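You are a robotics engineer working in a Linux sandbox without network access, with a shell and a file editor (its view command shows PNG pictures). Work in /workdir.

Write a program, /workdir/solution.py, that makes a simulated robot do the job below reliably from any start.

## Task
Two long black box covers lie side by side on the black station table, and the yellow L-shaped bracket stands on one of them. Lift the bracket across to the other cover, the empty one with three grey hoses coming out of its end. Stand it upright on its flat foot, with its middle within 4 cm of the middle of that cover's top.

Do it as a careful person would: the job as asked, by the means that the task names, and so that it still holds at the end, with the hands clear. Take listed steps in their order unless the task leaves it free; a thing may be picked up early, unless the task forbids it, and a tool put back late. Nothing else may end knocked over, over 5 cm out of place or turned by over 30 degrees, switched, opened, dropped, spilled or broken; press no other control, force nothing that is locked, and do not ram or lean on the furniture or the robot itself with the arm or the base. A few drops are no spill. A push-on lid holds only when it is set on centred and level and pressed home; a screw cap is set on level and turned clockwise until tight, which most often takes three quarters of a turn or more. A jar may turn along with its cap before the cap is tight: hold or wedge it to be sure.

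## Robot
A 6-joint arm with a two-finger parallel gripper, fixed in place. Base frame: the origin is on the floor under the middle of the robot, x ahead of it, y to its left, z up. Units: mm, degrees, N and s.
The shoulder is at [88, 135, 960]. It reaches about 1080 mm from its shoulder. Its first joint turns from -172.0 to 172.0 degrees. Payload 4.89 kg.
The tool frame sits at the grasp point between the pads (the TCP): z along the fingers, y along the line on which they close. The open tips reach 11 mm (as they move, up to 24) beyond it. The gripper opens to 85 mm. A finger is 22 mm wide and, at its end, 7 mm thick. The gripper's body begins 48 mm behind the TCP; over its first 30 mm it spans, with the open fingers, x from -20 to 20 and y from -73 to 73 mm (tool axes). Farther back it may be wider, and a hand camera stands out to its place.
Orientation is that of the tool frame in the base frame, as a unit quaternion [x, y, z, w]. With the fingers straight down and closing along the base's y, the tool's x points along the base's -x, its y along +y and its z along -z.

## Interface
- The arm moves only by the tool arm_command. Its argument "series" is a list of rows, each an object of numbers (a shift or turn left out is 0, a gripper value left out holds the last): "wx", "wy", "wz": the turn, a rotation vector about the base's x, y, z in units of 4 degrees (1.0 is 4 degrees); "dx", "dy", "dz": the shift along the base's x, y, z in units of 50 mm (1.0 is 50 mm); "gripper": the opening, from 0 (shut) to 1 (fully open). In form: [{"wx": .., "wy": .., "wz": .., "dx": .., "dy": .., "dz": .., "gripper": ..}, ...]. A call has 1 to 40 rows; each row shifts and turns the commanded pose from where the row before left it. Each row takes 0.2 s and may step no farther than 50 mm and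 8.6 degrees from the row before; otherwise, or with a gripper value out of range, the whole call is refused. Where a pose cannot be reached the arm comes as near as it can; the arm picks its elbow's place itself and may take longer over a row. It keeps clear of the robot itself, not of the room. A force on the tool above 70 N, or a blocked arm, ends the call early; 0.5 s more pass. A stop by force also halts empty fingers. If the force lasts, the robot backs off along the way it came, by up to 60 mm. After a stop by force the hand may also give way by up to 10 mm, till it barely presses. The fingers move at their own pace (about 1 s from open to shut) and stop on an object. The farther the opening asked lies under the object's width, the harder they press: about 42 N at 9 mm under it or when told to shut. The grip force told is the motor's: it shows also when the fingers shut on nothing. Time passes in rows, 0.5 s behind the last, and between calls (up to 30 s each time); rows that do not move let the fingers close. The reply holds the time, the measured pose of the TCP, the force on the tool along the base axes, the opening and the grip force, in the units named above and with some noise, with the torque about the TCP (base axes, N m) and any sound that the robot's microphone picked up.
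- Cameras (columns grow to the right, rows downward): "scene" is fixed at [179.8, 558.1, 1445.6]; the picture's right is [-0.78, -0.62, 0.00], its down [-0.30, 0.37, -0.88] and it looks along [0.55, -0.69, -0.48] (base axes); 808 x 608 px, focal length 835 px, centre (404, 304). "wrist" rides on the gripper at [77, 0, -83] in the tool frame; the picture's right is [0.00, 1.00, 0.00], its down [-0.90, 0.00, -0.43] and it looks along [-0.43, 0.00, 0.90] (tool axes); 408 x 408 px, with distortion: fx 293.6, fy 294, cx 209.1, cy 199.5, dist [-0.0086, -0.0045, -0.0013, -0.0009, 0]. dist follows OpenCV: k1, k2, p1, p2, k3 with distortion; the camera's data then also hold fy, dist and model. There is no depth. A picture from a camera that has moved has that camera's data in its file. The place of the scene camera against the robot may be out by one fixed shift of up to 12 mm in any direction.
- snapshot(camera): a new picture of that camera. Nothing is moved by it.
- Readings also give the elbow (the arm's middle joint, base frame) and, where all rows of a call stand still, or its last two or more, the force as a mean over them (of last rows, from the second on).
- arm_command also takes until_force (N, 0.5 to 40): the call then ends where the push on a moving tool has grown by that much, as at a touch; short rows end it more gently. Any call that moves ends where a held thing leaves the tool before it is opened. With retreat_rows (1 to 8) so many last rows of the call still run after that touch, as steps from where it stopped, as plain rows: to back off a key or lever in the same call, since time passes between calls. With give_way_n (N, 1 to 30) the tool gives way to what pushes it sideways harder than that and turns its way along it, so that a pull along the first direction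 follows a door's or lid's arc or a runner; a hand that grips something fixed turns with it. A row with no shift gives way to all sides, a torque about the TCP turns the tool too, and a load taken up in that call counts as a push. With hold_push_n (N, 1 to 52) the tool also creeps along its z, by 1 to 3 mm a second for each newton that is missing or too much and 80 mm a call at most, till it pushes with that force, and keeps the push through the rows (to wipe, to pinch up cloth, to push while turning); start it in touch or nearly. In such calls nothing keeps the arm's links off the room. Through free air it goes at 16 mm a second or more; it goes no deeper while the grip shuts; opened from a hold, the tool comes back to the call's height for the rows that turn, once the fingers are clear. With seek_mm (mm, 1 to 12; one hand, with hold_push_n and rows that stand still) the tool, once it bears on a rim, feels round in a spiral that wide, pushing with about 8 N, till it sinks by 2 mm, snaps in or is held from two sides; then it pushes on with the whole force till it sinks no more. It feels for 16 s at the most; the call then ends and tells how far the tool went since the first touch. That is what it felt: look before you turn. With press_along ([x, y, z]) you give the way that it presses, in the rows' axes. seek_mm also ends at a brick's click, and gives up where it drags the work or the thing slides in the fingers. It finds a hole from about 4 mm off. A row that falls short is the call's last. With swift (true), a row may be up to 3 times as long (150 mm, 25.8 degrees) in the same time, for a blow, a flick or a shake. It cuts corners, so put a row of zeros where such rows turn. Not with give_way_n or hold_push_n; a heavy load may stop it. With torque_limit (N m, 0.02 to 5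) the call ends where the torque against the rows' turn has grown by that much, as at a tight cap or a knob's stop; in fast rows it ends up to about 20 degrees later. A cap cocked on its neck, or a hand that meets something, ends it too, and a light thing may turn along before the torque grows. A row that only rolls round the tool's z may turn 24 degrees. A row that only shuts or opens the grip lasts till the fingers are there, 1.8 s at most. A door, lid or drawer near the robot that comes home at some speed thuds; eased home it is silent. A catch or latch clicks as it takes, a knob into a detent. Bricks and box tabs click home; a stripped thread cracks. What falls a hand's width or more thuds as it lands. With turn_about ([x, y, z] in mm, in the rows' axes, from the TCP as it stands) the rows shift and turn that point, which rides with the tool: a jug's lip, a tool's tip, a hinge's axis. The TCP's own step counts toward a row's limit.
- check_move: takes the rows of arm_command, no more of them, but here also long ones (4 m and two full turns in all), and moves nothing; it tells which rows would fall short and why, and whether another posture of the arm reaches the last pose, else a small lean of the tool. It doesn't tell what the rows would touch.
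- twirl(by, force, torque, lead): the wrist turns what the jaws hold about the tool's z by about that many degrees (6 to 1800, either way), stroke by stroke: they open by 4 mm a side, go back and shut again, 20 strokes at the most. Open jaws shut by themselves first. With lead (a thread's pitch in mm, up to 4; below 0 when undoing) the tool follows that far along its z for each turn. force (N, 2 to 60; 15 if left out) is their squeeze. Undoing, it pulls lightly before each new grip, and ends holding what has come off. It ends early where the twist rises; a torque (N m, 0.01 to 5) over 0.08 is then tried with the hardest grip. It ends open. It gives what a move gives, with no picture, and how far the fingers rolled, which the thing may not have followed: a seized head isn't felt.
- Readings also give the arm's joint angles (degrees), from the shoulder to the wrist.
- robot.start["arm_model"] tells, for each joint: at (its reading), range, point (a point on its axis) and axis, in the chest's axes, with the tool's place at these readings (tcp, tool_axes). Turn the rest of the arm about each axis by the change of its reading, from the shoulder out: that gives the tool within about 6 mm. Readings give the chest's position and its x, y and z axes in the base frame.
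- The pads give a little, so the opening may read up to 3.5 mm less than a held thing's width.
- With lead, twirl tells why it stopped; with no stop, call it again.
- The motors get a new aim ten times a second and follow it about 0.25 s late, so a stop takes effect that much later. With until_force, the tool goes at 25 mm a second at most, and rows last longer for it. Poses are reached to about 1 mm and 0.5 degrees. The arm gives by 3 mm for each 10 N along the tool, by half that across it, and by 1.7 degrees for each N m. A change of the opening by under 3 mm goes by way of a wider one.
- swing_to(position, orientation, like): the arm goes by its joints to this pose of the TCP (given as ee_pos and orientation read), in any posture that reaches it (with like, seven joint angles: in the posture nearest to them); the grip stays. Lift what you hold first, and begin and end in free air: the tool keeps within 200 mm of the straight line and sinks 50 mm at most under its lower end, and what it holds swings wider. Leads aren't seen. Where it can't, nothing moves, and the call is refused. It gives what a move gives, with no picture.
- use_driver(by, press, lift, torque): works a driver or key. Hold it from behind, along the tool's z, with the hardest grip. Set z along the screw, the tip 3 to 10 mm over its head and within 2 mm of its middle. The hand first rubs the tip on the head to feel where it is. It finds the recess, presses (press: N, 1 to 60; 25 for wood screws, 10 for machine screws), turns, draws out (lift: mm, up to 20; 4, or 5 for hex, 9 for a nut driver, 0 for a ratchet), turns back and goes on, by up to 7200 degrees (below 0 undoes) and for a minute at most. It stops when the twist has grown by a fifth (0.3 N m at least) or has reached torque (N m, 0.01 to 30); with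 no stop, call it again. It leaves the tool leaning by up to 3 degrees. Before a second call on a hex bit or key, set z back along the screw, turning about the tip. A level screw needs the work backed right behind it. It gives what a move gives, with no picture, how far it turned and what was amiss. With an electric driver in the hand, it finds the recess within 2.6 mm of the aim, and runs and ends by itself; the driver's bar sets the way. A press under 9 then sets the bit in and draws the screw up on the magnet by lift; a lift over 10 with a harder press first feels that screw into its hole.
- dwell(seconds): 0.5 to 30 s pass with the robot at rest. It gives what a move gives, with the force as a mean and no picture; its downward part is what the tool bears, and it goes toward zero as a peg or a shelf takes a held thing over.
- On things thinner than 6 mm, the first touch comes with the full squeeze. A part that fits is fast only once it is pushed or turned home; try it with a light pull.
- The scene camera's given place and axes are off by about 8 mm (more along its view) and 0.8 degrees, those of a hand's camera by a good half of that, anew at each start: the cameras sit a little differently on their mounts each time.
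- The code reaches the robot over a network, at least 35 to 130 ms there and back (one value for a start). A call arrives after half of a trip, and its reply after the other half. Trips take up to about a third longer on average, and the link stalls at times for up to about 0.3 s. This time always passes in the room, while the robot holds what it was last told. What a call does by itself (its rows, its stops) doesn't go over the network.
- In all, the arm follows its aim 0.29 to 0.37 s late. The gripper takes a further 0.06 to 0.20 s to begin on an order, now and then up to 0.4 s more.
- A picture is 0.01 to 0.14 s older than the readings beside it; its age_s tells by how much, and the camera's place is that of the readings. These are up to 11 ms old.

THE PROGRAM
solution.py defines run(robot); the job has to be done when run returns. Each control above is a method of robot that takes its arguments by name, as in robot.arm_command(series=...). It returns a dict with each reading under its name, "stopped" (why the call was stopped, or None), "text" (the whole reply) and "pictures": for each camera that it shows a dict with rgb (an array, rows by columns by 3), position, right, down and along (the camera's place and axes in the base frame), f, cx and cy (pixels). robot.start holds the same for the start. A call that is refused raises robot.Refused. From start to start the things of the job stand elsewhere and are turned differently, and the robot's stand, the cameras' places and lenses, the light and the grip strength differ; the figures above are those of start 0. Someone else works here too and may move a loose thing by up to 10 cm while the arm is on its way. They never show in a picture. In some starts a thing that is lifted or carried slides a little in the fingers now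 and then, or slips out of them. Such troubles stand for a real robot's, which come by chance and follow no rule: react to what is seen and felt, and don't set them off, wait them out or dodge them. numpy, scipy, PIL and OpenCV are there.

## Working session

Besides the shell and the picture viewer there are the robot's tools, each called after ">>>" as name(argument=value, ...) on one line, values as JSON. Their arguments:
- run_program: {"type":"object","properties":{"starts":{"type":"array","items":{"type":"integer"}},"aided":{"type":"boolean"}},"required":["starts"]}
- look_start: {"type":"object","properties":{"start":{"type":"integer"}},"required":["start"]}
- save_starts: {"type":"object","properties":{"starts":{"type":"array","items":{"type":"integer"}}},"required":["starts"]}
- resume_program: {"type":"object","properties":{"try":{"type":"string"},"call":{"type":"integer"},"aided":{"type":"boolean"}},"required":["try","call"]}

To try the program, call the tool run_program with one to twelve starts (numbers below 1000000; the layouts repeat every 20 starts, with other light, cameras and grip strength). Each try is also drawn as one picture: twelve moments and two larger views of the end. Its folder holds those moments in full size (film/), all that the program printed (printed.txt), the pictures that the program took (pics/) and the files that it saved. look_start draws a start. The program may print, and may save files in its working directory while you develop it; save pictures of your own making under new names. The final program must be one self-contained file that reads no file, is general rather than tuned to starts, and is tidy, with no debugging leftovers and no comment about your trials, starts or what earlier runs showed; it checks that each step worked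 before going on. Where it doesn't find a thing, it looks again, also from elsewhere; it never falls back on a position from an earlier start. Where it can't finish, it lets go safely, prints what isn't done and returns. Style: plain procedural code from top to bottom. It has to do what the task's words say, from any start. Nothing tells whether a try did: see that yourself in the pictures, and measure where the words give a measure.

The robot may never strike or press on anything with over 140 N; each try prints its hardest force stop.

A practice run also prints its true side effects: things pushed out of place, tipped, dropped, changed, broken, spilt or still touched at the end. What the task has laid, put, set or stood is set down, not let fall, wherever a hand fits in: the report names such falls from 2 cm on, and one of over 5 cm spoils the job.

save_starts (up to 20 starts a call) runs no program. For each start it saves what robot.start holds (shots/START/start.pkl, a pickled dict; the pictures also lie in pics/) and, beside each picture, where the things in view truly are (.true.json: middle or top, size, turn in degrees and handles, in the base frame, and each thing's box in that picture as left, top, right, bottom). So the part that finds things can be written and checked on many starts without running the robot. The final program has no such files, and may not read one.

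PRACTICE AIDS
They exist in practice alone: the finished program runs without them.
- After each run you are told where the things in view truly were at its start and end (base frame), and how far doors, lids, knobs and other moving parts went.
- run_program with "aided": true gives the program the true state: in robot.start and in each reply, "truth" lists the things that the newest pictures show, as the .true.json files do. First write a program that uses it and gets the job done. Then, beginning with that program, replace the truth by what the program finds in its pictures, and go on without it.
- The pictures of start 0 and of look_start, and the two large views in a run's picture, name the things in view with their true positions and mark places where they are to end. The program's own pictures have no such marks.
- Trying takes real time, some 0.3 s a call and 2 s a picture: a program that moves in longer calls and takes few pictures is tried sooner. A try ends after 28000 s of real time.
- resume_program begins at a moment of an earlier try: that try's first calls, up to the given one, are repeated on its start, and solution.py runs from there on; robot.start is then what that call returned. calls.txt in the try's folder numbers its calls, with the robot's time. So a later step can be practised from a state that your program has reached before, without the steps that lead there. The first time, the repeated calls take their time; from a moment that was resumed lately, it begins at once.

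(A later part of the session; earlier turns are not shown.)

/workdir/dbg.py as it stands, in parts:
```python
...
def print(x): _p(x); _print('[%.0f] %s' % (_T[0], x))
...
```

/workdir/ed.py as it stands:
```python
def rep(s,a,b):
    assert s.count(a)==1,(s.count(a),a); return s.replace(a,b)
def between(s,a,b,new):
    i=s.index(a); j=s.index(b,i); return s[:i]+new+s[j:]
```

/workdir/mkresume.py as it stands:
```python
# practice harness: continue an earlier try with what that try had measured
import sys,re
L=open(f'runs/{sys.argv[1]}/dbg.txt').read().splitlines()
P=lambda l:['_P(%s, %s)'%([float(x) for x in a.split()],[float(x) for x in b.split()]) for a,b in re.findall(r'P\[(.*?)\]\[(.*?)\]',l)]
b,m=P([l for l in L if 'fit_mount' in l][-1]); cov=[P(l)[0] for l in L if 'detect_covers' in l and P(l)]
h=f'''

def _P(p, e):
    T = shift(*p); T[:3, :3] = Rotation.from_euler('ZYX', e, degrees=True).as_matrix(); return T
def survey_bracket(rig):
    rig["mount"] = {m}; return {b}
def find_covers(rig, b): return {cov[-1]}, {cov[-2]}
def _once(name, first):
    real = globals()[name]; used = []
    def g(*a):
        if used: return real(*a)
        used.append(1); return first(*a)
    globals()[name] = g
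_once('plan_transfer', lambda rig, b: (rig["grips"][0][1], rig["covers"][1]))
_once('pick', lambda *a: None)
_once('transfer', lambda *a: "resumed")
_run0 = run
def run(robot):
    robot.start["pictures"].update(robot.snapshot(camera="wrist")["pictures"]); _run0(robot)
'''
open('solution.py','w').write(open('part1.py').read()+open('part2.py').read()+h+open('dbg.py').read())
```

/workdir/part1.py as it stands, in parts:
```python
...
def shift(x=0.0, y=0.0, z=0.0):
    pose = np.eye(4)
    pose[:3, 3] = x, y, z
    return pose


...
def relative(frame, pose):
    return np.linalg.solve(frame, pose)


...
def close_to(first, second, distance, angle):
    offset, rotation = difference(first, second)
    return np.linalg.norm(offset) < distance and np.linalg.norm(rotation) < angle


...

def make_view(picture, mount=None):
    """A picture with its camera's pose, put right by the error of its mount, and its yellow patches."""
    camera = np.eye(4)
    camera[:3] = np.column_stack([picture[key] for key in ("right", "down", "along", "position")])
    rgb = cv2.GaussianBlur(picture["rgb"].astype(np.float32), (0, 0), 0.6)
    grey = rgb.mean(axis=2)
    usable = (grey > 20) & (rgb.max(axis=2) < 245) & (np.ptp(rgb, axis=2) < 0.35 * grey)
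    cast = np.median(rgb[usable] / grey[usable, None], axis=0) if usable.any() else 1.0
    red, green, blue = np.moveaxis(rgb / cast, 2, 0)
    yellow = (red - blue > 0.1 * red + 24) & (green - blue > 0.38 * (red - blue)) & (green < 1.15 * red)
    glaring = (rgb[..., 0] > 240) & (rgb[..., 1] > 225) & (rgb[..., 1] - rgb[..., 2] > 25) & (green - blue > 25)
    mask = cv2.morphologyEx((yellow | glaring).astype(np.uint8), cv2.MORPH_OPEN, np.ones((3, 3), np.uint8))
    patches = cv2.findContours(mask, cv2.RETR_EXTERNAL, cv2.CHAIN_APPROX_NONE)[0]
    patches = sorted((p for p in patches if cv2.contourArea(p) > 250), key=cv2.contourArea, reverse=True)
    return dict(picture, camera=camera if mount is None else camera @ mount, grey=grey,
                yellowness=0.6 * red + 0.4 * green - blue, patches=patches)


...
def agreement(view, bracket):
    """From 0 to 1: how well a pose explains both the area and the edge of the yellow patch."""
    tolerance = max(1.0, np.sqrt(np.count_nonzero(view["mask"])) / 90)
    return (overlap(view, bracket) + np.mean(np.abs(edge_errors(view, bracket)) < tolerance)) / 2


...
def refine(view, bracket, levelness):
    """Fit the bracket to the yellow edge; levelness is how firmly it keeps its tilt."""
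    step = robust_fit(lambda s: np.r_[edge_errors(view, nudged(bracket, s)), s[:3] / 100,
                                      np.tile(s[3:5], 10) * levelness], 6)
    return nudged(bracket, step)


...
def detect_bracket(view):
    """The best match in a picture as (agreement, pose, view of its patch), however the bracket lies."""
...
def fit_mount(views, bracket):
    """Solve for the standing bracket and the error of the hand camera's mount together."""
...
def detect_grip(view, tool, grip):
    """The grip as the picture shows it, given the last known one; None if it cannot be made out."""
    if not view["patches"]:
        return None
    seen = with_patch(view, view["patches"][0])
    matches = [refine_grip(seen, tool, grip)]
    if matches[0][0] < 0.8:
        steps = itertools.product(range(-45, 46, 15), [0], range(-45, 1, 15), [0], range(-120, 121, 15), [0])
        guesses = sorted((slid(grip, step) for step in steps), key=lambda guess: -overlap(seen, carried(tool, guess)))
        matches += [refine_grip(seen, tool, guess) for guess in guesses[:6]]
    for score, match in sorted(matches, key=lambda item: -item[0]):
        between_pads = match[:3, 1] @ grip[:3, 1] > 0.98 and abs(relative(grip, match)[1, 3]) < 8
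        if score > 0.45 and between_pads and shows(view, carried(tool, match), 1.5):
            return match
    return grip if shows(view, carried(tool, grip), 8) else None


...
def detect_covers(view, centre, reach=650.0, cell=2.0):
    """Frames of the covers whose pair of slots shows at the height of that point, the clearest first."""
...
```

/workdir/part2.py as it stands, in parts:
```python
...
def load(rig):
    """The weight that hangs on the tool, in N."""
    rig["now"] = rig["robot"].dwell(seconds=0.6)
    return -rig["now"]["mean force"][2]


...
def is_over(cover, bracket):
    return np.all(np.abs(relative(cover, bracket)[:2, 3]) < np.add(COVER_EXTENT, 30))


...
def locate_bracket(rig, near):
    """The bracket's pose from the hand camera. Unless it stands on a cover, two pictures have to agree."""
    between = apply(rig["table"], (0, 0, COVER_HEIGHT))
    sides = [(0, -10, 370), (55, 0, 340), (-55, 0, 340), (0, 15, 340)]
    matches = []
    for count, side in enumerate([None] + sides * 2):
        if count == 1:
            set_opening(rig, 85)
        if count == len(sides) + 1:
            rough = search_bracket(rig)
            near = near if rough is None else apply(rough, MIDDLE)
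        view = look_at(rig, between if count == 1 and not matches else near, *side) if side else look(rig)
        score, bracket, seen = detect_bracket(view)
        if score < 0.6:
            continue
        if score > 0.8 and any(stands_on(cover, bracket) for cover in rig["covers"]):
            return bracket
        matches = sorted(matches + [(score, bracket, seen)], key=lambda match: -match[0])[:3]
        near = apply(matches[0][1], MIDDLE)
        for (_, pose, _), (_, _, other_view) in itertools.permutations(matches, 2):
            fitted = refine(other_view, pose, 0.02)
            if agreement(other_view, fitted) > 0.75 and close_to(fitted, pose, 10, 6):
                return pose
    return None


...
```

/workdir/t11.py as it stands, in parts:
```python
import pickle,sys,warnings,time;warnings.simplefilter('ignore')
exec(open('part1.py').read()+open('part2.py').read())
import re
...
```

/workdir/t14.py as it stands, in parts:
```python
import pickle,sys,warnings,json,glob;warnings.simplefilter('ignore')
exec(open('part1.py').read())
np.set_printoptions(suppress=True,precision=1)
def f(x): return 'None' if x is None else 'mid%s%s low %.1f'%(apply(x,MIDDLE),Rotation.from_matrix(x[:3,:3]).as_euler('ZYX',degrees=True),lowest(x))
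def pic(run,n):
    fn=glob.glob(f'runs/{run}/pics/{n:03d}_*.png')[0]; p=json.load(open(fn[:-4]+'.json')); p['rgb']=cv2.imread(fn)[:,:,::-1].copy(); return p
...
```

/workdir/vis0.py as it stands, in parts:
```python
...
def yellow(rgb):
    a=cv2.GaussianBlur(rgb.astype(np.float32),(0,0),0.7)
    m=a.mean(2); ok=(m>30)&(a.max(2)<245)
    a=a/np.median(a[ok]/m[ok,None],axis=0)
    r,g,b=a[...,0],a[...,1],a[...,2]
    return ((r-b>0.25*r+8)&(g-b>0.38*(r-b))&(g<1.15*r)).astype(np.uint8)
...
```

View /workdir/z.png

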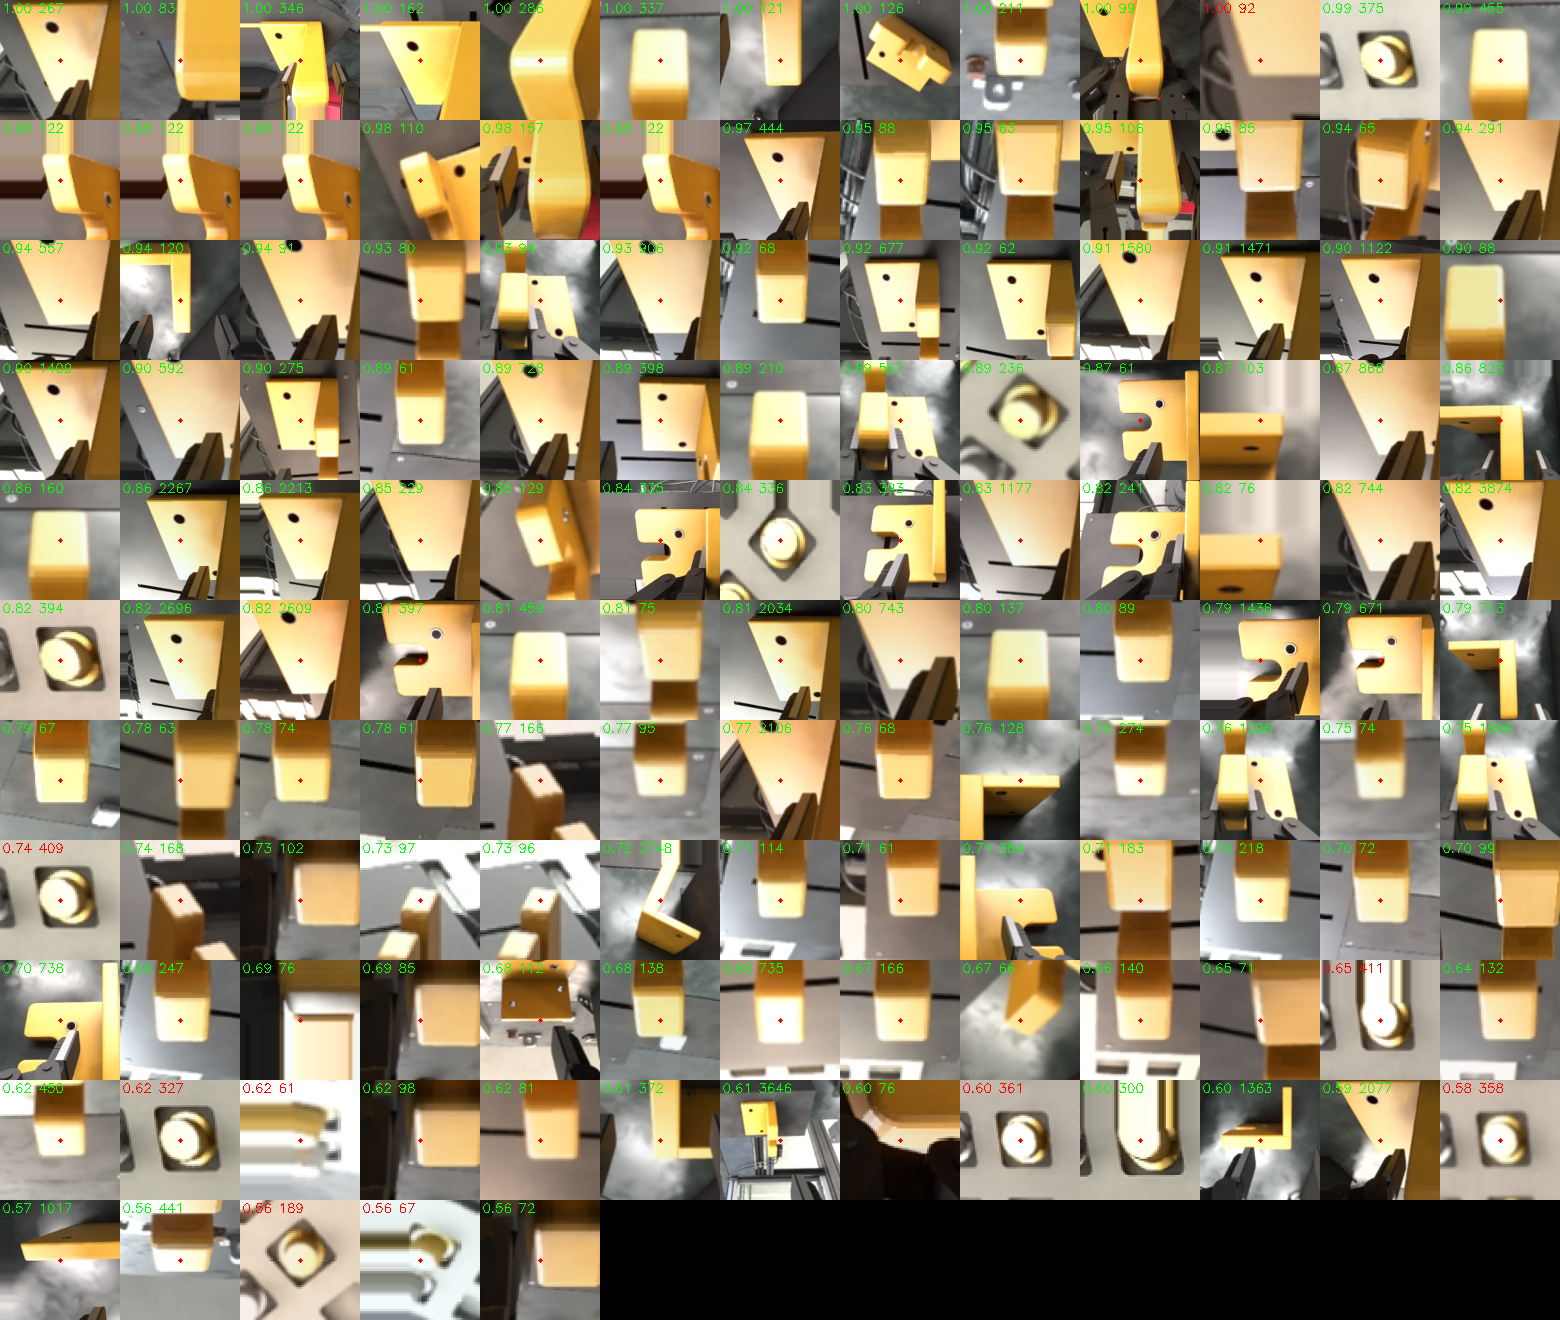

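```bash
cd /workdir && cp part1.py part1_v5.py && cp part2.py part2_v5.py && python - <<'EOF'
from ed import *
s=open('part1.py').read()
s=rep(s,'''def make_view(picture, mount=None):''','''def rimmed_by(areas, colour):
    """Those of the areas that have the colour all round their rim."""
    count, labels = cv2.connectedComponents(areas.astype(np.uint8))
    rims = cv2.dilate(labels.astype(np.float32), np.ones((3, 3), np.uint8)).astype(int)[~areas]
    rimmed = np.bincount(rims, colour[~areas], count) > 0.92 * np.bincount(rims, minlength=count)
    return areas & rimmed[labels]


def make_view(picture, mount=None):''')
s=between(s,'''    glaring = (rgb[..., 0] > 240)''','''    patches = cv2.findContours''','''    yellowness = 0.6 * red + 0.4 * green - blue
    overexposed = (rgb[..., 0] > 240) & (rgb[..., 1] > 225)
    bleached = rimmed_by(overexposed, yellowness > 15)
    yellowness[bleached] = np.maximum(yellowness[bleached], 90)
    yellow |= bleached | (overexposed & (rgb[..., 1] - rgb[..., 2] > 25) & (green - blue > 25))
    mask = cv2.morphologyEx(yellow.astype(np.uint8), cv2.MORPH_OPEN, np.ones((3, 3), np.uint8))
''')
s=rep(s,'''grey=grey,
                yellowness=0.6 * red + 0.4 * green - blue, patches=patches)''','''grey=grey,
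                yellowness=yellowness, patches=patches)''')
open('part1.py','w').write(s)
s=open('part2.py').read()
s=between(s,'''        for (_, pose, _), (_, _, other_view) in itertools.permutations''','''    return None


# ---------------------------------------------------------------- planning''','''        for (score, pose, _), (_, _, other_view) in itertools.permutations(matches, 2):
            fitted = refine(other_view, pose, 0.02)
            other_score = agreement(other_view, fitted)
            if other_score > 0.75 and close_to(fitted, pose, 10, 6):
                return pose if score > other_score else fitted
''')
open('part2.py','w').write(s)
EOF
python t14.py 020_start3009 143 148 151 167 172 176 200 205 209 212 216 217
```

```text
143 1.00 mid[844.3 -34.9 752.3][ -1.   -0.4 127. ] low 740.2 overlap 0.99
148 0.99 mid[845.8 -39.8 749.6][ -0.9   0.1 125.6] low 738.0 overlap 0.99
151 0.97 mid[850.5 -37.6 752.2][ -1.1   0.1 124.3] low 739.5 overlap 0.99
167 0.77 mid[844.1 -36.2 752.7][ -0.9  -0.  126.8] low 741.1 overlap 0.77
172 0.99 mid[846.1 -39.7 749.1][ -1.   -0.4 124.9] low 736.6 overlap 0.99
176 0.99 mid[851.  -37.7 752.3][ -1.   -0.  124.5] low 739.7 overlap 0.99
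200 0.96 mid[863.2 -14.2 755. ][-28.8  -1.  127.3] low 742.4 overlap 0.99
205 0.98 mid[855.3 -18.1 749.9][-27.9  -0.5 124.3] low 736.7 overlap 0.99
209 0.98 mid[860.1 -16.1 751.8][-27.6  -0.1 124.7] low 739.4 overlap 0.98
212 0.98 mid[854.2 -17.8 747.2][-27.6   0.  125.7] low 735.8 overlap 0.99
216 0.97 mid[861.1 -18.4 748.9][-27.8  -0.3 125.8] low 737.4 overlap 0.98
217 0.99 mid[844.1 -17.  776.8][-28.2  -1.5 125.3] low 763.7 overlap 0.99
```

View /workdir/z.png

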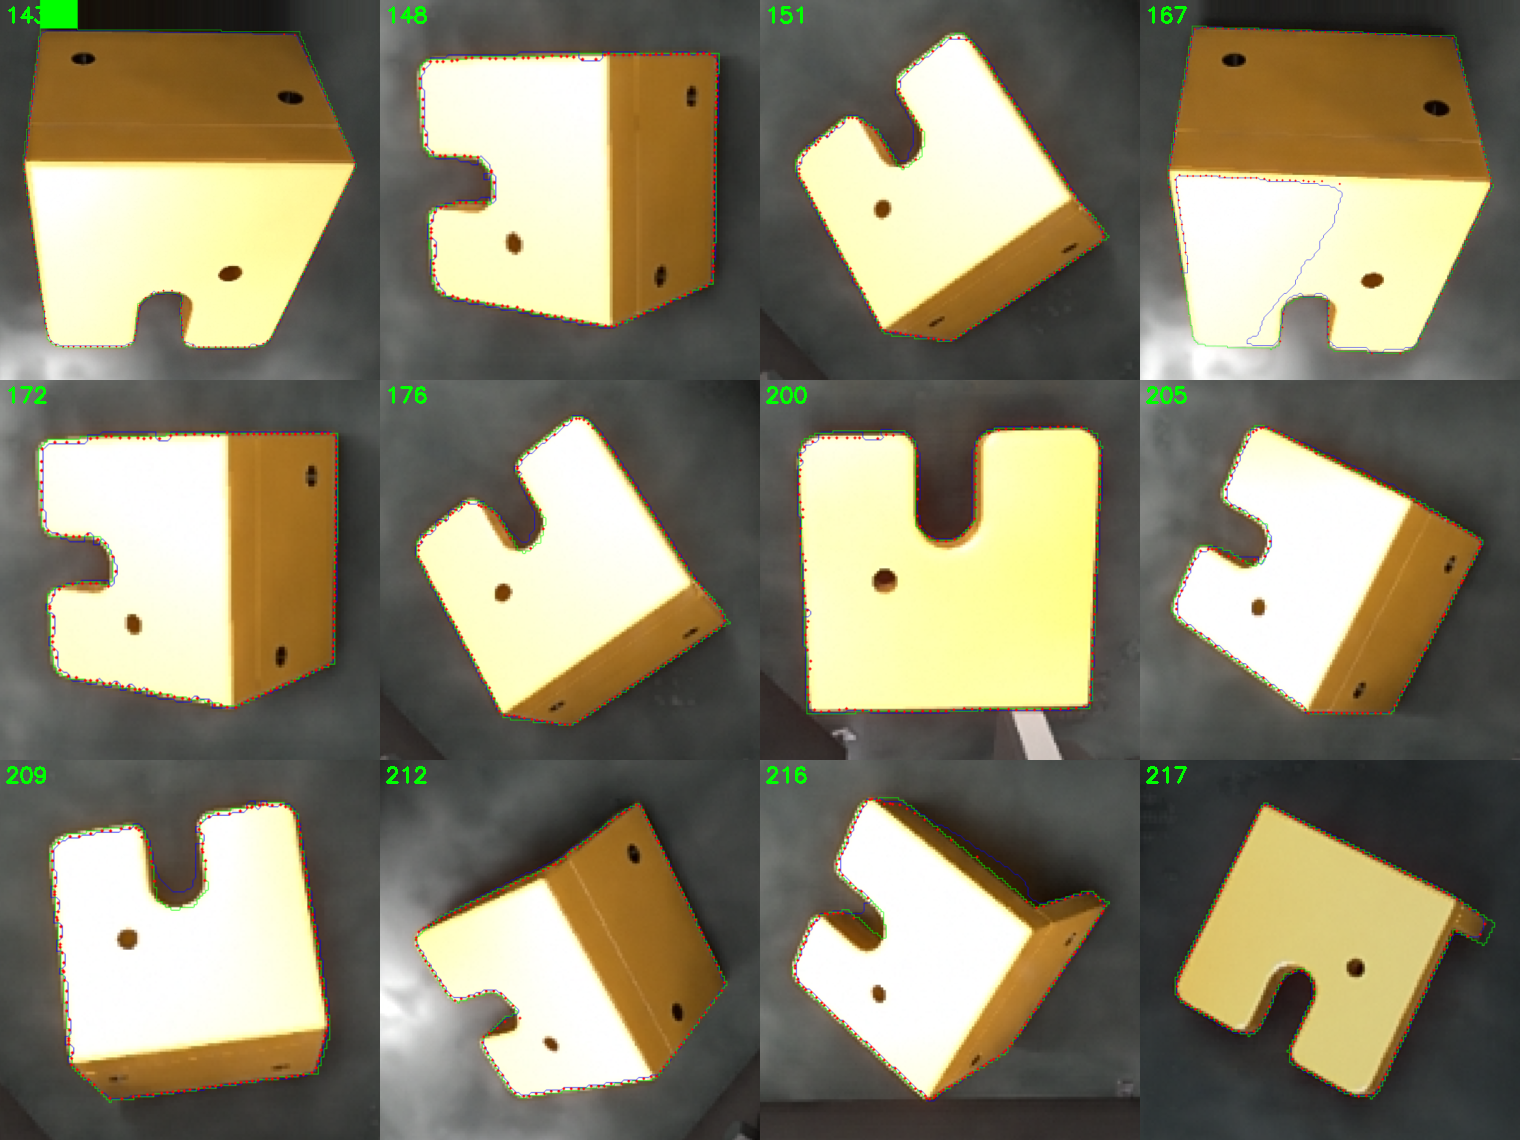

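```bash
cd /workdir && cat resume2008.py; ls runs/020_start3009/pics/*.png | head -12; sed -n 55,75p runs/020_start3009/calls.txt
```

```text
# PRACTICE ONLY: continue try 012_start2008 after its carry, with what that try had measured until then.
def _P(p, e):
    T = shift(*p); T[:3, :3] = Rotation.from_euler('ZYX', e, degrees=True).as_matrix(); return T
def survey_bracket(rig):
    rig["mount"] = _P([0.82, -4.34, 7.39], [-0.05, -0.28, -0.0]); return _P([655.2, 120.6, 880.8], [141.7, 0, 0])
def find_covers(rig, b): return _P([605, -34, 880.8], [0, 0, 0]), _P([990, -30, 880.8], [0, 0, 0])
def _once(name, first):
    real = globals()[name]; used = []
    def g(*a):
        if used: return real(*a)
        used.append(1); return first(*a)
    globals()[name] = g
_once('plan_transfer', lambda rig, b: (_P([-0.7, 30, 54.5], [180, 15, 180]), rig["covers"][1]))
_once('pick', lambda *a: None)
_once('transfer', lambda rig, grip, place: set_down(rig, grip, place))
_run0 = run
def run(robot):
    robot.start["pictures"].update(robot.snapshot(camera="wrist")["pictures"]); _run0(robot)
runs/020_start3009/pics/000_scene.png
runs/020_start3009/pics/000_wrist.png
runs/020_start3009/pics/001_scene.png
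runs/020_start3009/pics/004_wrist.png
runs/020_start3009/pics/008_wrist.png
runs/020_start3009/pics/011_wrist.png
runs/020_start3009/pics/015_wrist.png
runs/020_start3009/pics/019_wrist.png
runs/020_start3009/pics/036_wrist.png
runs/020_start3009/pics/037_wrist.png
runs/020_start3009/pics/056_wrist.png
runs/020_start3009/pics/058_wrist.png
55 41.4 s snapshot
56 43.3 s arm_command
57 45.0 s arm_command
58 46.1 s dwell
59 46.2 s snapshot
60 49.1 s arm_command
61 51.2 s arm_command
62 53.5 s arm_command
63 53.5 s snapshot
64 57.0 s arm_command
65 57.1 s check_move
66 61.8 s arm_command
67 61.8 s snapshot
68 62.9 s check_move
69 64.9 s arm_command
70 70.0 s arm_command
71 77.4 s arm_command
72 77.4 s snapshot
73 79.9 s arm_command
74 80.0 s snapshot
75 83.9 s arm_command
```

```bash
cd /workdir && cat > t17.py <<'EOF'
import os
os.environ['OMP_NUM_THREADS']='1'; os.environ['OPENBLAS_NUM_THREADS']='1'
import pickle,glob,warnings,re;warnings.simplefilter('ignore')
from multiprocessing import Pool
N={};exec(open('part1.py').read(),N)
O={};exec(open('part1_v5.py').read(),O)
import numpy as np,cv2
cv2.setNumThreads(1)
def job(d):
    L=pickle.load(open(d+'/log.pkl','rb')); out=[]; n=0
    times={float(m) for m in re.findall(r'\[([\d.]+)\] detect_bracket',open(d+'/dbg.txt').read())}
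    t=0.0
    for i,(name,k,r) in enumerate(L):
        t=r.get('time',t)
        if name!='snapshot' or round(t,1) not in times: continue
        for c,p in r['pictures'].items():
            v=N['make_view'](p); w=O['make_view'](p); n+=1
            if np.count_nonzero(v['yellowness']!=w['yellowness'])<15: continue
            so,po,_=O['detect_bracket'](w); sn,pn,_=N['detect_bracket'](v)
            if max(so,sn)<0.6: continue
            if po is None or pn is None: out.append((d,i,c,so,sn,999,999)); continue
            a,b=N['difference'](po,pn); out.append((d,i,c,so,sn,np.linalg.norm(a),np.linalg.norm(b)))
    return n,out
if __name__=='__main__':
    ds=[os.path.dirname(p) for p in sorted(glob.glob('runs/*/log.pkl')) if os.path.exists(os.path.dirname(p)+'/dbg.txt') and not p.startswith('runs/008')]
    with Pool(2) as P: R=P.map(job,ds)
    A=[x for n,o in R for x in o]; print(sum(n for n,o in R),'pictures',len(A),'affected')
    print('score change',np.percentile([x[4]-x[3] for x in A],[0,5,50,95,100]).round(3),'shift',np.percentile([x[5] for x in A],[50,90,100]).round(1))
    for x in A:
        if abs(x[4]-x[3])>0.04 or x[5]>4: print('%s #%d %s %.2f -> %.2f  %.1f mm %.1f deg'%x)
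EOF
timeout 560 python t17.py
```

```text
752 pictures 237 affected
score change [-0.046 -0.01   0.     0.011  0.059] shift [1.000e-01 1.300e+00 1.004e+02]
runs/006_start0 #94 wrist 0.98 -> 0.98  4.5 mm 5.2 deg
runs/006_start13 #25 wrist 0.96 -> 0.97  5.0 mm 0.2 deg
runs/006_start13 #26 wrist 0.95 -> 0.98  5.1 mm 0.2 deg
runs/006_start13 #47 wrist 0.60 -> 0.60  100.4 mm 159.9 deg
runs/006_start14 #429 wrist 0.99 -> 0.94  0.5 mm 0.4 deg
runs/007_start18 #46 wrist 0.71 -> 0.77  66.8 mm 108.1 deg
runs/009_start106 #7 wrist 0.94 -> 0.98  1.7 mm 0.2 deg
runs/015_start109 #9 wrist 0.89 -> 0.93  3.0 mm 0.7 deg
runs/016_start109 #4 wrist 0.72 -> 0.71  10.7 mm 2.4 deg
```

```bash
cd /workdir && cat > mkresume2.py <<'EOF'
# practice harness for clean tries: recompute what the try had measured from its pictures
import sys
run=sys.argv[1]
exec(open('t14.py').read().split("if __name__")[0]); exec(open('part2.py').read().replace('def run(','def _r('))
ns=[int(x.split('/')[-1][:3]) for x in sorted(glob.glob(f'runs/{run}/pics/*wrist.png'))][1:6]
views=[]
for n in ns[:3]:
    s,b,v=detect_bracket(make_view(pic(run,n))); views.append(v)
s,b,m=fit_mount(views,b); print(s,f(b),m[:3,3])
rough=[c for c in detect_covers(make_view(pic(run,1)),b[:3,3]) if not is_over(c,b)][0]
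goal=detect_covers(make_view(pic(run,ns[3]),m),rough[:3,3],200.,1.)[0]
opp=goal@shift(relative(goal,b)[0,3])
home=next((h for h in detect_covers(make_view(pic(run,ns[4]),m),opp[:3,3],250.) if is_over(h,b)),opp); print(goal[:3,3],home[:3,3])
for n in map(int,sys.argv[2:]):
    s,p,_=detect_bracket(make_view(pic(run,n),m)); print(n,'%.2f'%s,f(p))
A=lambda T:'np.array(%s)'%T.tolist()
h=f'''

def survey_bracket(rig):
    rig["mount"] = {A(m)}; return {A(b)}
def find_covers(rig, b): return {A(home)}, {A(goal)}
'''+"def _once"+open('mkresume.py').read().split("def _once")[1].split("'''")[0]
open('solution.py','w').write(open('part1.py').read()+open('part2.py').read()+h+open('dbg.py').read())
EOF
python mkresume2.py 020_start3009 143 148 151 200 205 209 212 216
```

```text
0.9571492533471686 mid[657.6 121.4 926.7][143.8  -0.    0. ] low 878.7 [ 2.2  0.3 -9. ]
[1041.6  -31.6  878.7] [655.6 -33.6 878.7]
143 1.00 mid[846.9 -33.3 760.9][ -0.1  -0.4 126.5] low 749.2
148 0.99 mid[847.  -35.7 758.6][  0.1  -0.4 125.7] low 746.9
151 0.97 mid[847.1 -35.7 761.3][ -0.2  -0.2 124.7] low 748.8
200 0.96 mid[857.2 -16.8 762.6][-27.9  -1.4 127.7] low 749.2
205 0.98 mid[856.4 -14.1 759. ][-27.   -0.9 124.7] low 745.9
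209 0.98 mid[856.5 -14.3 760.9][-26.7  -0.1 125.2] low 748.9
212 0.98 mid[857.1 -15.1 756.3][-26.7  -0.4 125.4] low 744.3
216 0.97 mid[858.3 -14.5 757.4][-26.9  -0.8 125.8] low 745.4
```

>>> resume_program(try="020_start3009", call=60)

```text
start 3009: the program ran to its end; ended at 1993 s after 1242 calls; force stops 0; side effects: none; picture: runs/022_start3009/film.png
truly, at the start (base frame, mm): yellow bracket middle [657.0, 122.0, 928.0], turned 143.0 degrees; right black cover top [1040.0, -30.0, 880.0], turned 0.0 degrees
truly, at the end (base frame, mm): yellow bracket middle [869.0, -48.0, 798.0], turned -148.0 degrees; right black cover top [1040.0, -30.0, 880.0], turned 0.0 degrees; top chuck jaw middle [930.0, 151.0, 849.0], slid to 0.0 (shut 0.0, open 12.0); left chuck jaw middle [904.0, 151.0, 804.0], slid to 0.0 (shut 0.0, open 12.0); right chuck jaw middle [957.0, 151.0, 804.0], slid to 0.0 (shut 0.0, open 12.0)
truly, parts that move: top chuck jaw slides from 0 (shut) to 12 (open) mm: 0 at the start, 0 to 0 on the way, 0 at the end; left chuck jaw slides from 0 (shut) to 12 (open) mm: 0 at the start, 0 to 0 on the way, 0 at the end; right chuck jaw slides from 0 (shut) to 12 (open) mm: 0 at the start, 0 to 0 on the way, 0 at the end
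oking again: the bracket could not be brought over its place.
[573] Looking again: the fingers do not bear the bracket after the lift.
[624] Looking again: the fingers do not bear the bracket after the lift.
[672] Looking again: the bracket does not show where it was.
[708] Correcting: the bracket has moved in the fingers.
[714] Correcting: the bracket has moved in the fingers.
[716] Looking again: the bracket could not be brought over its place.
[768] Correcting: the bracket has moved in the fingers.
[779] Looking again: the bracket could not be brought over its place.
[830] Looking again: the bracket does not show where it was.
[868] Correcting: the bracket has moved in the fingers.
[879] Looking again: the bracket could not be brought over its place.
[929] Correcting: the bracket has moved in the fingers.
[988] Looking again: the fingers do not bear the bracket after the lift.
[1053] Correcting: the bracket has moved in the fingers.
[1062] Looking again: the bracket could not be brought over its place.
[1104] Correcting: the bracket has moved in the fingers.
[1115] Looking again: the bracket could not be brought over its place.
[1174] Correcting: the bracket has moved in the fingers.
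[1185] Looking again: the bracket could not be brought over its place.
[1244] Correcting: the bracket has moved in the fingers.
[1255] Looking again: the bracket could not be brought over its place.
[1313] Correcting: the bracket has moved in the fingers.
[1373] Looking again: the fingers do not bear the bracket after the lift.
[1425] Correcting: the bracket has moved in the fingers.
[1436] Looking again: the bracket could not be brought over its place.
[1487] Correcting: the bracket has moved in the fingers.
[1498] Looking again: the bracket could not be brought over its place.
[1555] Correcting: the bracket has moved in the fingers.
[1566] Looking again: the bracket could not be brought over its place.
[1637] Correcting: the bracket has moved in the fingers.
[1647] Looking again: the bracket could not be brought over its place.
[1705] Correcting: the bracket has moved in the fingers.
[1715] Looking again: the bracket could not be brought over its place.
[1786] Looking again: the fingers do not bear the bracket after the lift.
[1845] Correcting: the bracket has moved in the fingers.
[1906] Correcting: the bracket has moved in the fingers.
[1981] Looking again: the fingers do not bear the bracket after the lift.
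[1988] Not done: no safe grip reaches the bracket as it lies.
```

```bash
cd /workdir && cp clean_019.py solution.py; cut -c1-190 runs/022_start3009/dbg.txt | grep -v "shows -> True\|detect_bracket\|pick -> None\|transfer -> the\|set_down -> the\|Correcting" | sed 's/the force on the tool changed by as much as was asked; the commanded pos\?//' | head -120
```

```text
  [0.0] plan_transfer -> (P[ 0. 31. 51.][180.   0. 180.], P[1041.6  -31.6  878.7][0. 0. 0.])
  [0.0] transfer -> resumed
Looking again: resumed.
  [61.8] locate_bracket -> P[832.6  95.5 787.2][ 56.8   0.5 126.1]
  [61.8] plan_transfer -> (P[-31.  40.  77.][-90.  54.   0.], P[848.6   7.3 788.1][  0.   0. 126.])
  [96.7] load -> -6.27
Looking again: the fingers do not bear the bracket after the lift.
  [97.8] load -> -5.95
  [117.7] locate_bracket -> P[849.3  12.6 783.3][  0.5  -0.9 125.1]
  [117.7] plan_transfer -> (P[-31.  40.  77.][-90.  54.   0.], P[848.6   7.3 788.1][  0.   0. 126.])
  [148.0] load -> 2.31
  [148.0] detect_grip -> P[-32.1  39.2  83.6][-89.4  62.   -0.3]
  [149.6] detect_grip -> P[-32.4  40.3  84.3][-87.9  67.2   0.8]
  [151.7] detect_grip -> P[-31.9  41.6  86.2][-87.5  73.3   1.7]
  [153.6] detect_grip -> P[-31.7  42.4  88.2][-86.1  79.6   3.3]
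  [155.3] detect_grip -> P[-31.8  41.7  91.7][-67.4  88.5  21.9]
  [157.2] detect_grip -> P[-31.5  42.3  93.5][ 82.6  85.2 172.5]
Looking again: the bracket could not be brought over its place.
  [159.9] load -> 5.18
  [161.3] #68 arm_command stopped in row 4:  [817.4, -78.9, 849.9] w=38.7 F=[-0.6, -0.5, -3.5] {}
  [162.4] load -> 4.29
  [164.8] load -> 1.21
  [167.3] load -> -0.34
  [187.5] locate_bracket -> P[847.4 -12.5 786.1][  1.7  -0.5 125.2]
  [187.5] plan_transfer -> (P[-31.  40.  77.][-90.  54.   0.], P[848.6   7.3 788.1][  0.   0. 126.])
  [217.5] load -> -4.59
Looking again: the fingers do not bear the bracket after the lift.
  [218.7] load -> -4.65
  [249.8] locate_bracket -> P[894.3 -25.4 771.3][-90.3 -74.7  91.4]
  [249.8] plan_transfer -> (P[ 5. 31. 52.][  0. -90.   0.], P[848.6  16.4 798.7][ 90. -90.   0.])
  [265.7] shows -> False
  [265.7] pick -> the bracket does not show where it was
Looking again: the bracket does not show where it was.
  [273.8] locate_bracket -> P[848.    4.9 785.3][  0.9  -0.4 125. ]
  [273.8] plan_transfer -> (P[-31.  40.  77.][-90.  54.   0.], P[848.6   7.3 788.1][  0.   0. 126.])
  [302.5] load -> 3.42
  [302.5] detect_grip -> P[-31.8  41.   83.5][-88.9  62.7   0.1]
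  [304.3] detect_grip -> P[-31.9  42.   85.2][-87.9  69.    1.1]
  [306.1] detect_grip -> P[-31.5  42.8  86.9][-88.   75.2   1.4]
  [307.9] detect_grip -> P[-31.7  42.9  89.2][-86.   82.3   3.2]
  [309.7] detect_grip -> P[-31.9  42.5  92.1][-53.6  89.1  35.9]
  [311.5] detect_grip -> P[-31.6  43.3  93.7][ 82.4  85.2 172.3]
Looking again: the bracket could not be brought over its place.
  [314.3] load -> 5.29
  [315.7] #157 arm_command stopped in row 4:  [818.0, -78.2, 851.4] w=38.9 F=[0.3, -0.1, -4.1] {}
  [316.8] load -> 4.74
  [319.2] load -> 1.33
  [321.7] load -> -1.41
  [342.3] locate_bracket -> P[854.2  -7.4 786. ][ -0.2  -0.3 126.1]
  [342.3] plan_transfer -> (P[-31.  40.  77.][-90.  54.   0.], P[848.6   7.3 788.1][  0.   0. 126.])
  [373.1] load -> 2.28
  [373.1] detect_grip -> P[-32.   39.6  83.8][-88.8  65.5   0.3]
  [374.9] detect_grip -> P[-31.9  40.   84.9][-87.9  70.7   1. ]
  [376.7] detect_grip -> P[-31.7  41.7  86.8][-87.3  77.1   2. ]
  [378.5] detect_grip -> P[-31.7  41.6  89.5][-83.8  83.8   5.6]
  [380.3] detect_grip -> P[-31.8  41.6  91.5][ 28.2  89.3 117.6]
  [382.1] detect_grip -> P[-31.7  41.5  94.1][ 86.4  82.3 176. ]
Looking again: the bracket could not be brought over its place.
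  [385.1] load -> 5.23
  [386.5] #202 arm_command stopped in row 4:  [817.4, -78.9, 854.5] w=38.9 F=[-0.7, -0.6, -2.8] {}
  [387.6] load -> 3.99
  [390.1] load -> 0.61
  [410.1] locate_bracket -> P[848.9 -17.2 787. ][  1.7  -0.7 125.5]
  [410.1] plan_transfer -> (P[-31.  40.  77.][-90.  54.   0.], P[848.6   7.3 788.1][  0.   0. 126.])
  [440.8] load -> 3.35
  [440.8] detect_grip -> P[-31.8  41.9  82.4][-89.5  64.3  -0.2]
  [442.6] detect_grip -> P[-32.2  42.7  83.8][-88.7  69.3   0.4]
  [444.4] detect_grip -> P[-32.4  43.6  85.4][-87.5  75.4   1.6]
  [446.2] detect_grip -> P[-31.8  43.5  88. ][-85.6  82.5   3.8]
  [448.1] detect_grip -> P[-31.8  43.3  90.5][-44.3  89.   45. ]
  [449.9] detect_grip -> P[-31.5  44.6  92.4][ 83.7  84.6 173.8]
Looking again: the bracket could not be brought over its place.
  [452.7] load -> 5.66
  [454.0] #245 arm_command stopped in row 4:  [818.0, -78.7, 853.2] w=38.5 F=[0.1, 0.2, -5.6] {}
  [455.2] load -> 4.33
  [457.6] load -> 2.38
  [460.0] load -> -0.03
  [474.6] locate_bracket -> P[847.2 -15.4 785. ][  1.4  -0.5 125.2]
  [474.6] plan_transfer -> (P[-31.  40.  77.][-90.  54.   0.], P[848.6   7.3 788.1][  0.   0. 126.])
  [503.8] load -> 2.98
  [503.8] detect_grip -> P[-31.7  40.1  84.8][-88.7  63.6   0.4]
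  [505.6] detect_grip -> P[-32.  41.  86.][-88.1  68.8   1. ]
  [507.4] detect_grip -> P[-32.   41.5  87.5][-87.4  74.4   1.7]
  [509.3] detect_grip -> P[-31.9  42.   90.9][-84.5  82.3   4.8]
  [511.1] detect_grip -> P[-32.1  42.   93.4][-56.6  88.9  33. ]
  [512.9] detect_grip -> P[-31.5  41.4  95.5][ 84.4  83.4 173.9]
Looking again: the bracket could not be brought over its place.
  [515.9] load -> 5.15
  [517.3] #287 arm_command stopped in row 4:  [818.6, -78.4, 852.4] w=38.8 F=[0.6, 0.4, -4.1] {}
  [518.4] load -> 4.10
  [520.9] load -> 0.60
  [541.5] locate_bracket -> P[848.8 -29.5 785.4][  0.4  -0.5 125. ]
  [541.5] plan_transfer -> (P[-31.  40.  77.][-90.  54.   0.], P[848.6   7.3 788.1][  0.   0. 126.])
  [572.7] load -> -2.64
Looking again: the fingers do not bear the bracket after the lift.
  [573.9] load -> -3.22
  [594.3] locate_bracket -> P[849.    5.2 786.6][  0.4  -0.6 125.8]
  [594.3] plan_transfer -> (P[-31.  40.  77.][-90.  54.   0.], P[848.6   7.3 788.1][  0.   0. 126.])
  [623.9] load -> -0.01
Looking again: the fingers do not bear the bracket after the lift.
  [625.1] load -> 0.16
  [654.3] locate_bracket -> P[894.4 -21.4 770. ][-91.8 -74.5  92.9]
  [654.3] plan_transfer -> (P[ 5. 31. 52.][  0. -90.   0.], P[848.6  16.4 798.7][ 90. -90.   0.])
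  [671.5] shows -> False
  [671.5] pick -> the bracket does not show where it was
Looking again: the bracket does not show where it was.
  [679.5] locate_bracket -> P[847.9   8.9 785.6][  0.8  -0.1 125.4]
  [679.5] plan_transfer -> (P[-31.  40.  77.][-90.  54.   0.], P[848.6   7.3 788.1][  0.   0. 126.])
  [707.8] load -> 2.00
  [707.8] detect_grip -> P[-31.8  39.8  83.3][-89.1  63.7   0.2]
  [709.6] detect_grip -> P[-31.9  40.6  84.8][-87.8  69.1   1.2]
  [711.9] detect_grip -> P[-32.   41.3  86.5][-87.1  75.1   2. ]
  [714.2] detect_grip -> P[-31.9  42.4  90.1][-84.   83.7   5.4]
  [716.4] #399 arm_command stopped in row 5: the held thing left the tool; the commanded pose is now the measured one [818.4, -78.9, 835.5] w=0.2 F=[-0.6, -0.3, 0.1] {}
Looking again: the bracket could not be brought over its place.
  [737.7] locate_bracket -> P[848.5   1.4 785.8][  2.2  -0.3 125.5]
  [737.7] plan_transfer -> (P[-31.  40.  77.][-90.  54.   0.], P[848.6   7.3 788.1][  0.   0. 126.])
  [767.8] load -> 2.56
  [767.8] detect_grip -> P[-31.4  39.7  84. ][-88.7  64.9   0.4]
  [769.6] detect_grip -> P[-31.4  40.8  85.4][-88.3  70.3   1. ]
```

```bash
cd /workdir && cut -c1-190 runs/022_start3009/dbg.txt | grep -v "shows -> True\|detect_bracket\|pick -> None\|transfer -> the\|set_down -> the\|Correcting" | sed 's/the force on the tool changed by as much as was asked; the commanded pos\?//' | tail -42
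```

```text
  [1786.9] load -> 2.01
  [1789.5] #1076 arm_command stopped in row 10:  [817.7, -78.6, 773.0] w=38.5 F=[0.5, -0.4, -4.0] {}
  [1790.6] load -> 2.43
  [1793.1] load -> 0.46
  [1815.0] locate_bracket -> P[848.8   7.8 783.1][  0.4  -0.9 125.1]
  [1815.0] plan_transfer -> (P[-31.  40.  77.][-90.  54.   0.], P[848.6   7.3 788.1][  0.   0. 126.])
  [1845.0] load -> 3.81
  [1845.0] detect_grip -> P[-31.9  40.3  84.5][-89.1  62.7  -0.1]
  [1846.8] detect_grip -> P[-31.6  41.5  86.1][-88.5  68.5   0.7]
  [1848.6] detect_grip -> P[-31.9  41.8  87.8][-87.3  74.6   1.7]
  [1850.5] detect_grip -> P[-31.7  42.1  90.1][-86.   81.3   3.1]
  [1852.3] detect_grip -> P[-32.4  42.5  91.7][-92.7  81.9  -4.1]
  [1854.6] detect_grip -> P[-32.7  42.5  91.9][-94.2  81.8  -5.9]
  [1859.0] #1123 arm_command stopped in row 9:  [816.0, -91.2, 775.3] w=38.9 F=[0.8, -0.3, -2.8] {}
  [1860.2] load -> 1.79
  [1862.6] load -> -1.68
  [1862.6] set_down -> None
  [1862.6] transfer -> None
  [1863.8] load -> -1.65
  [1878.1] locate_bracket -> P[846.4   5.9 789.4][  0.3  -0.7 126.1]
  [1878.1] plan_transfer -> (P[-31.  40.  77.][-90.  54.   0.], P[848.6   7.3 788.1][  0.   0. 126.])
  [1906.5] load -> 4.17
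  [1906.5] detect_grip -> P[-31.7  41.6  80.8][-89.2  64.7  -0.1]
  [1908.3] detect_grip -> P[-32.   42.1  82.1][-87.8  70.6   1.1]
  [1910.2] detect_grip -> P[-31.8  43.3  84.2][-87.5  76.9   1.8]
  [1912.2] detect_grip -> P[-31.9  43.6  84.6][-87.5  78.1   2. ]
  [1914.5] detect_grip -> P[-32.1  43.8  84.8][-87.8  78.2   1.8]
  [1918.9] #1167 arm_command stopped in row 10:  [815.8, -85.4, 776.7] w=38.7 F=[-0.5, 1.2, -5.4] {}
  [1920.0] load -> 5.50
  [1922.5] load -> 0.69
  [1922.5] set_down -> None
  [1922.5] transfer -> None
  [1923.6] load -> 0.13
  [1937.9] locate_bracket -> P[846.5   7.8 789.3][  0.2  -0.5 126.2]
  [1937.9] plan_transfer -> (P[31. 40. 78.][-90. -85. 180.], P[848.6 -49.6 764.1][180.   0.  22.])
  [1979.4] #1194 arm_command stopped in row 19: the held thing left the tool; the commanded pose is now the measured on [823.0, -56.6, 877.1] w=0.0 F=[-0.5, 1.5, -0.2] {}
  [1980.6] load -> -0.19
Looking again: the fingers do not bear the bracket after the lift.
  [1984.1] #1197 arm_command None [837.5, -107.7, 916.4] w=51.6 F=[0.5, -0.2, 0.2] {'out of reach, approached as far as the arm can': 'row 4 (row 4: joint 3 at its end (1 is at the shoulder)
  [1988.1] locate_bracket -> P[870.7 -47.3 752.1][-147.7   -1.2   -3.9]
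  [1988.1] plan_transfer -> None
Not done: no safe grip reaches the bracket as it lies.
```

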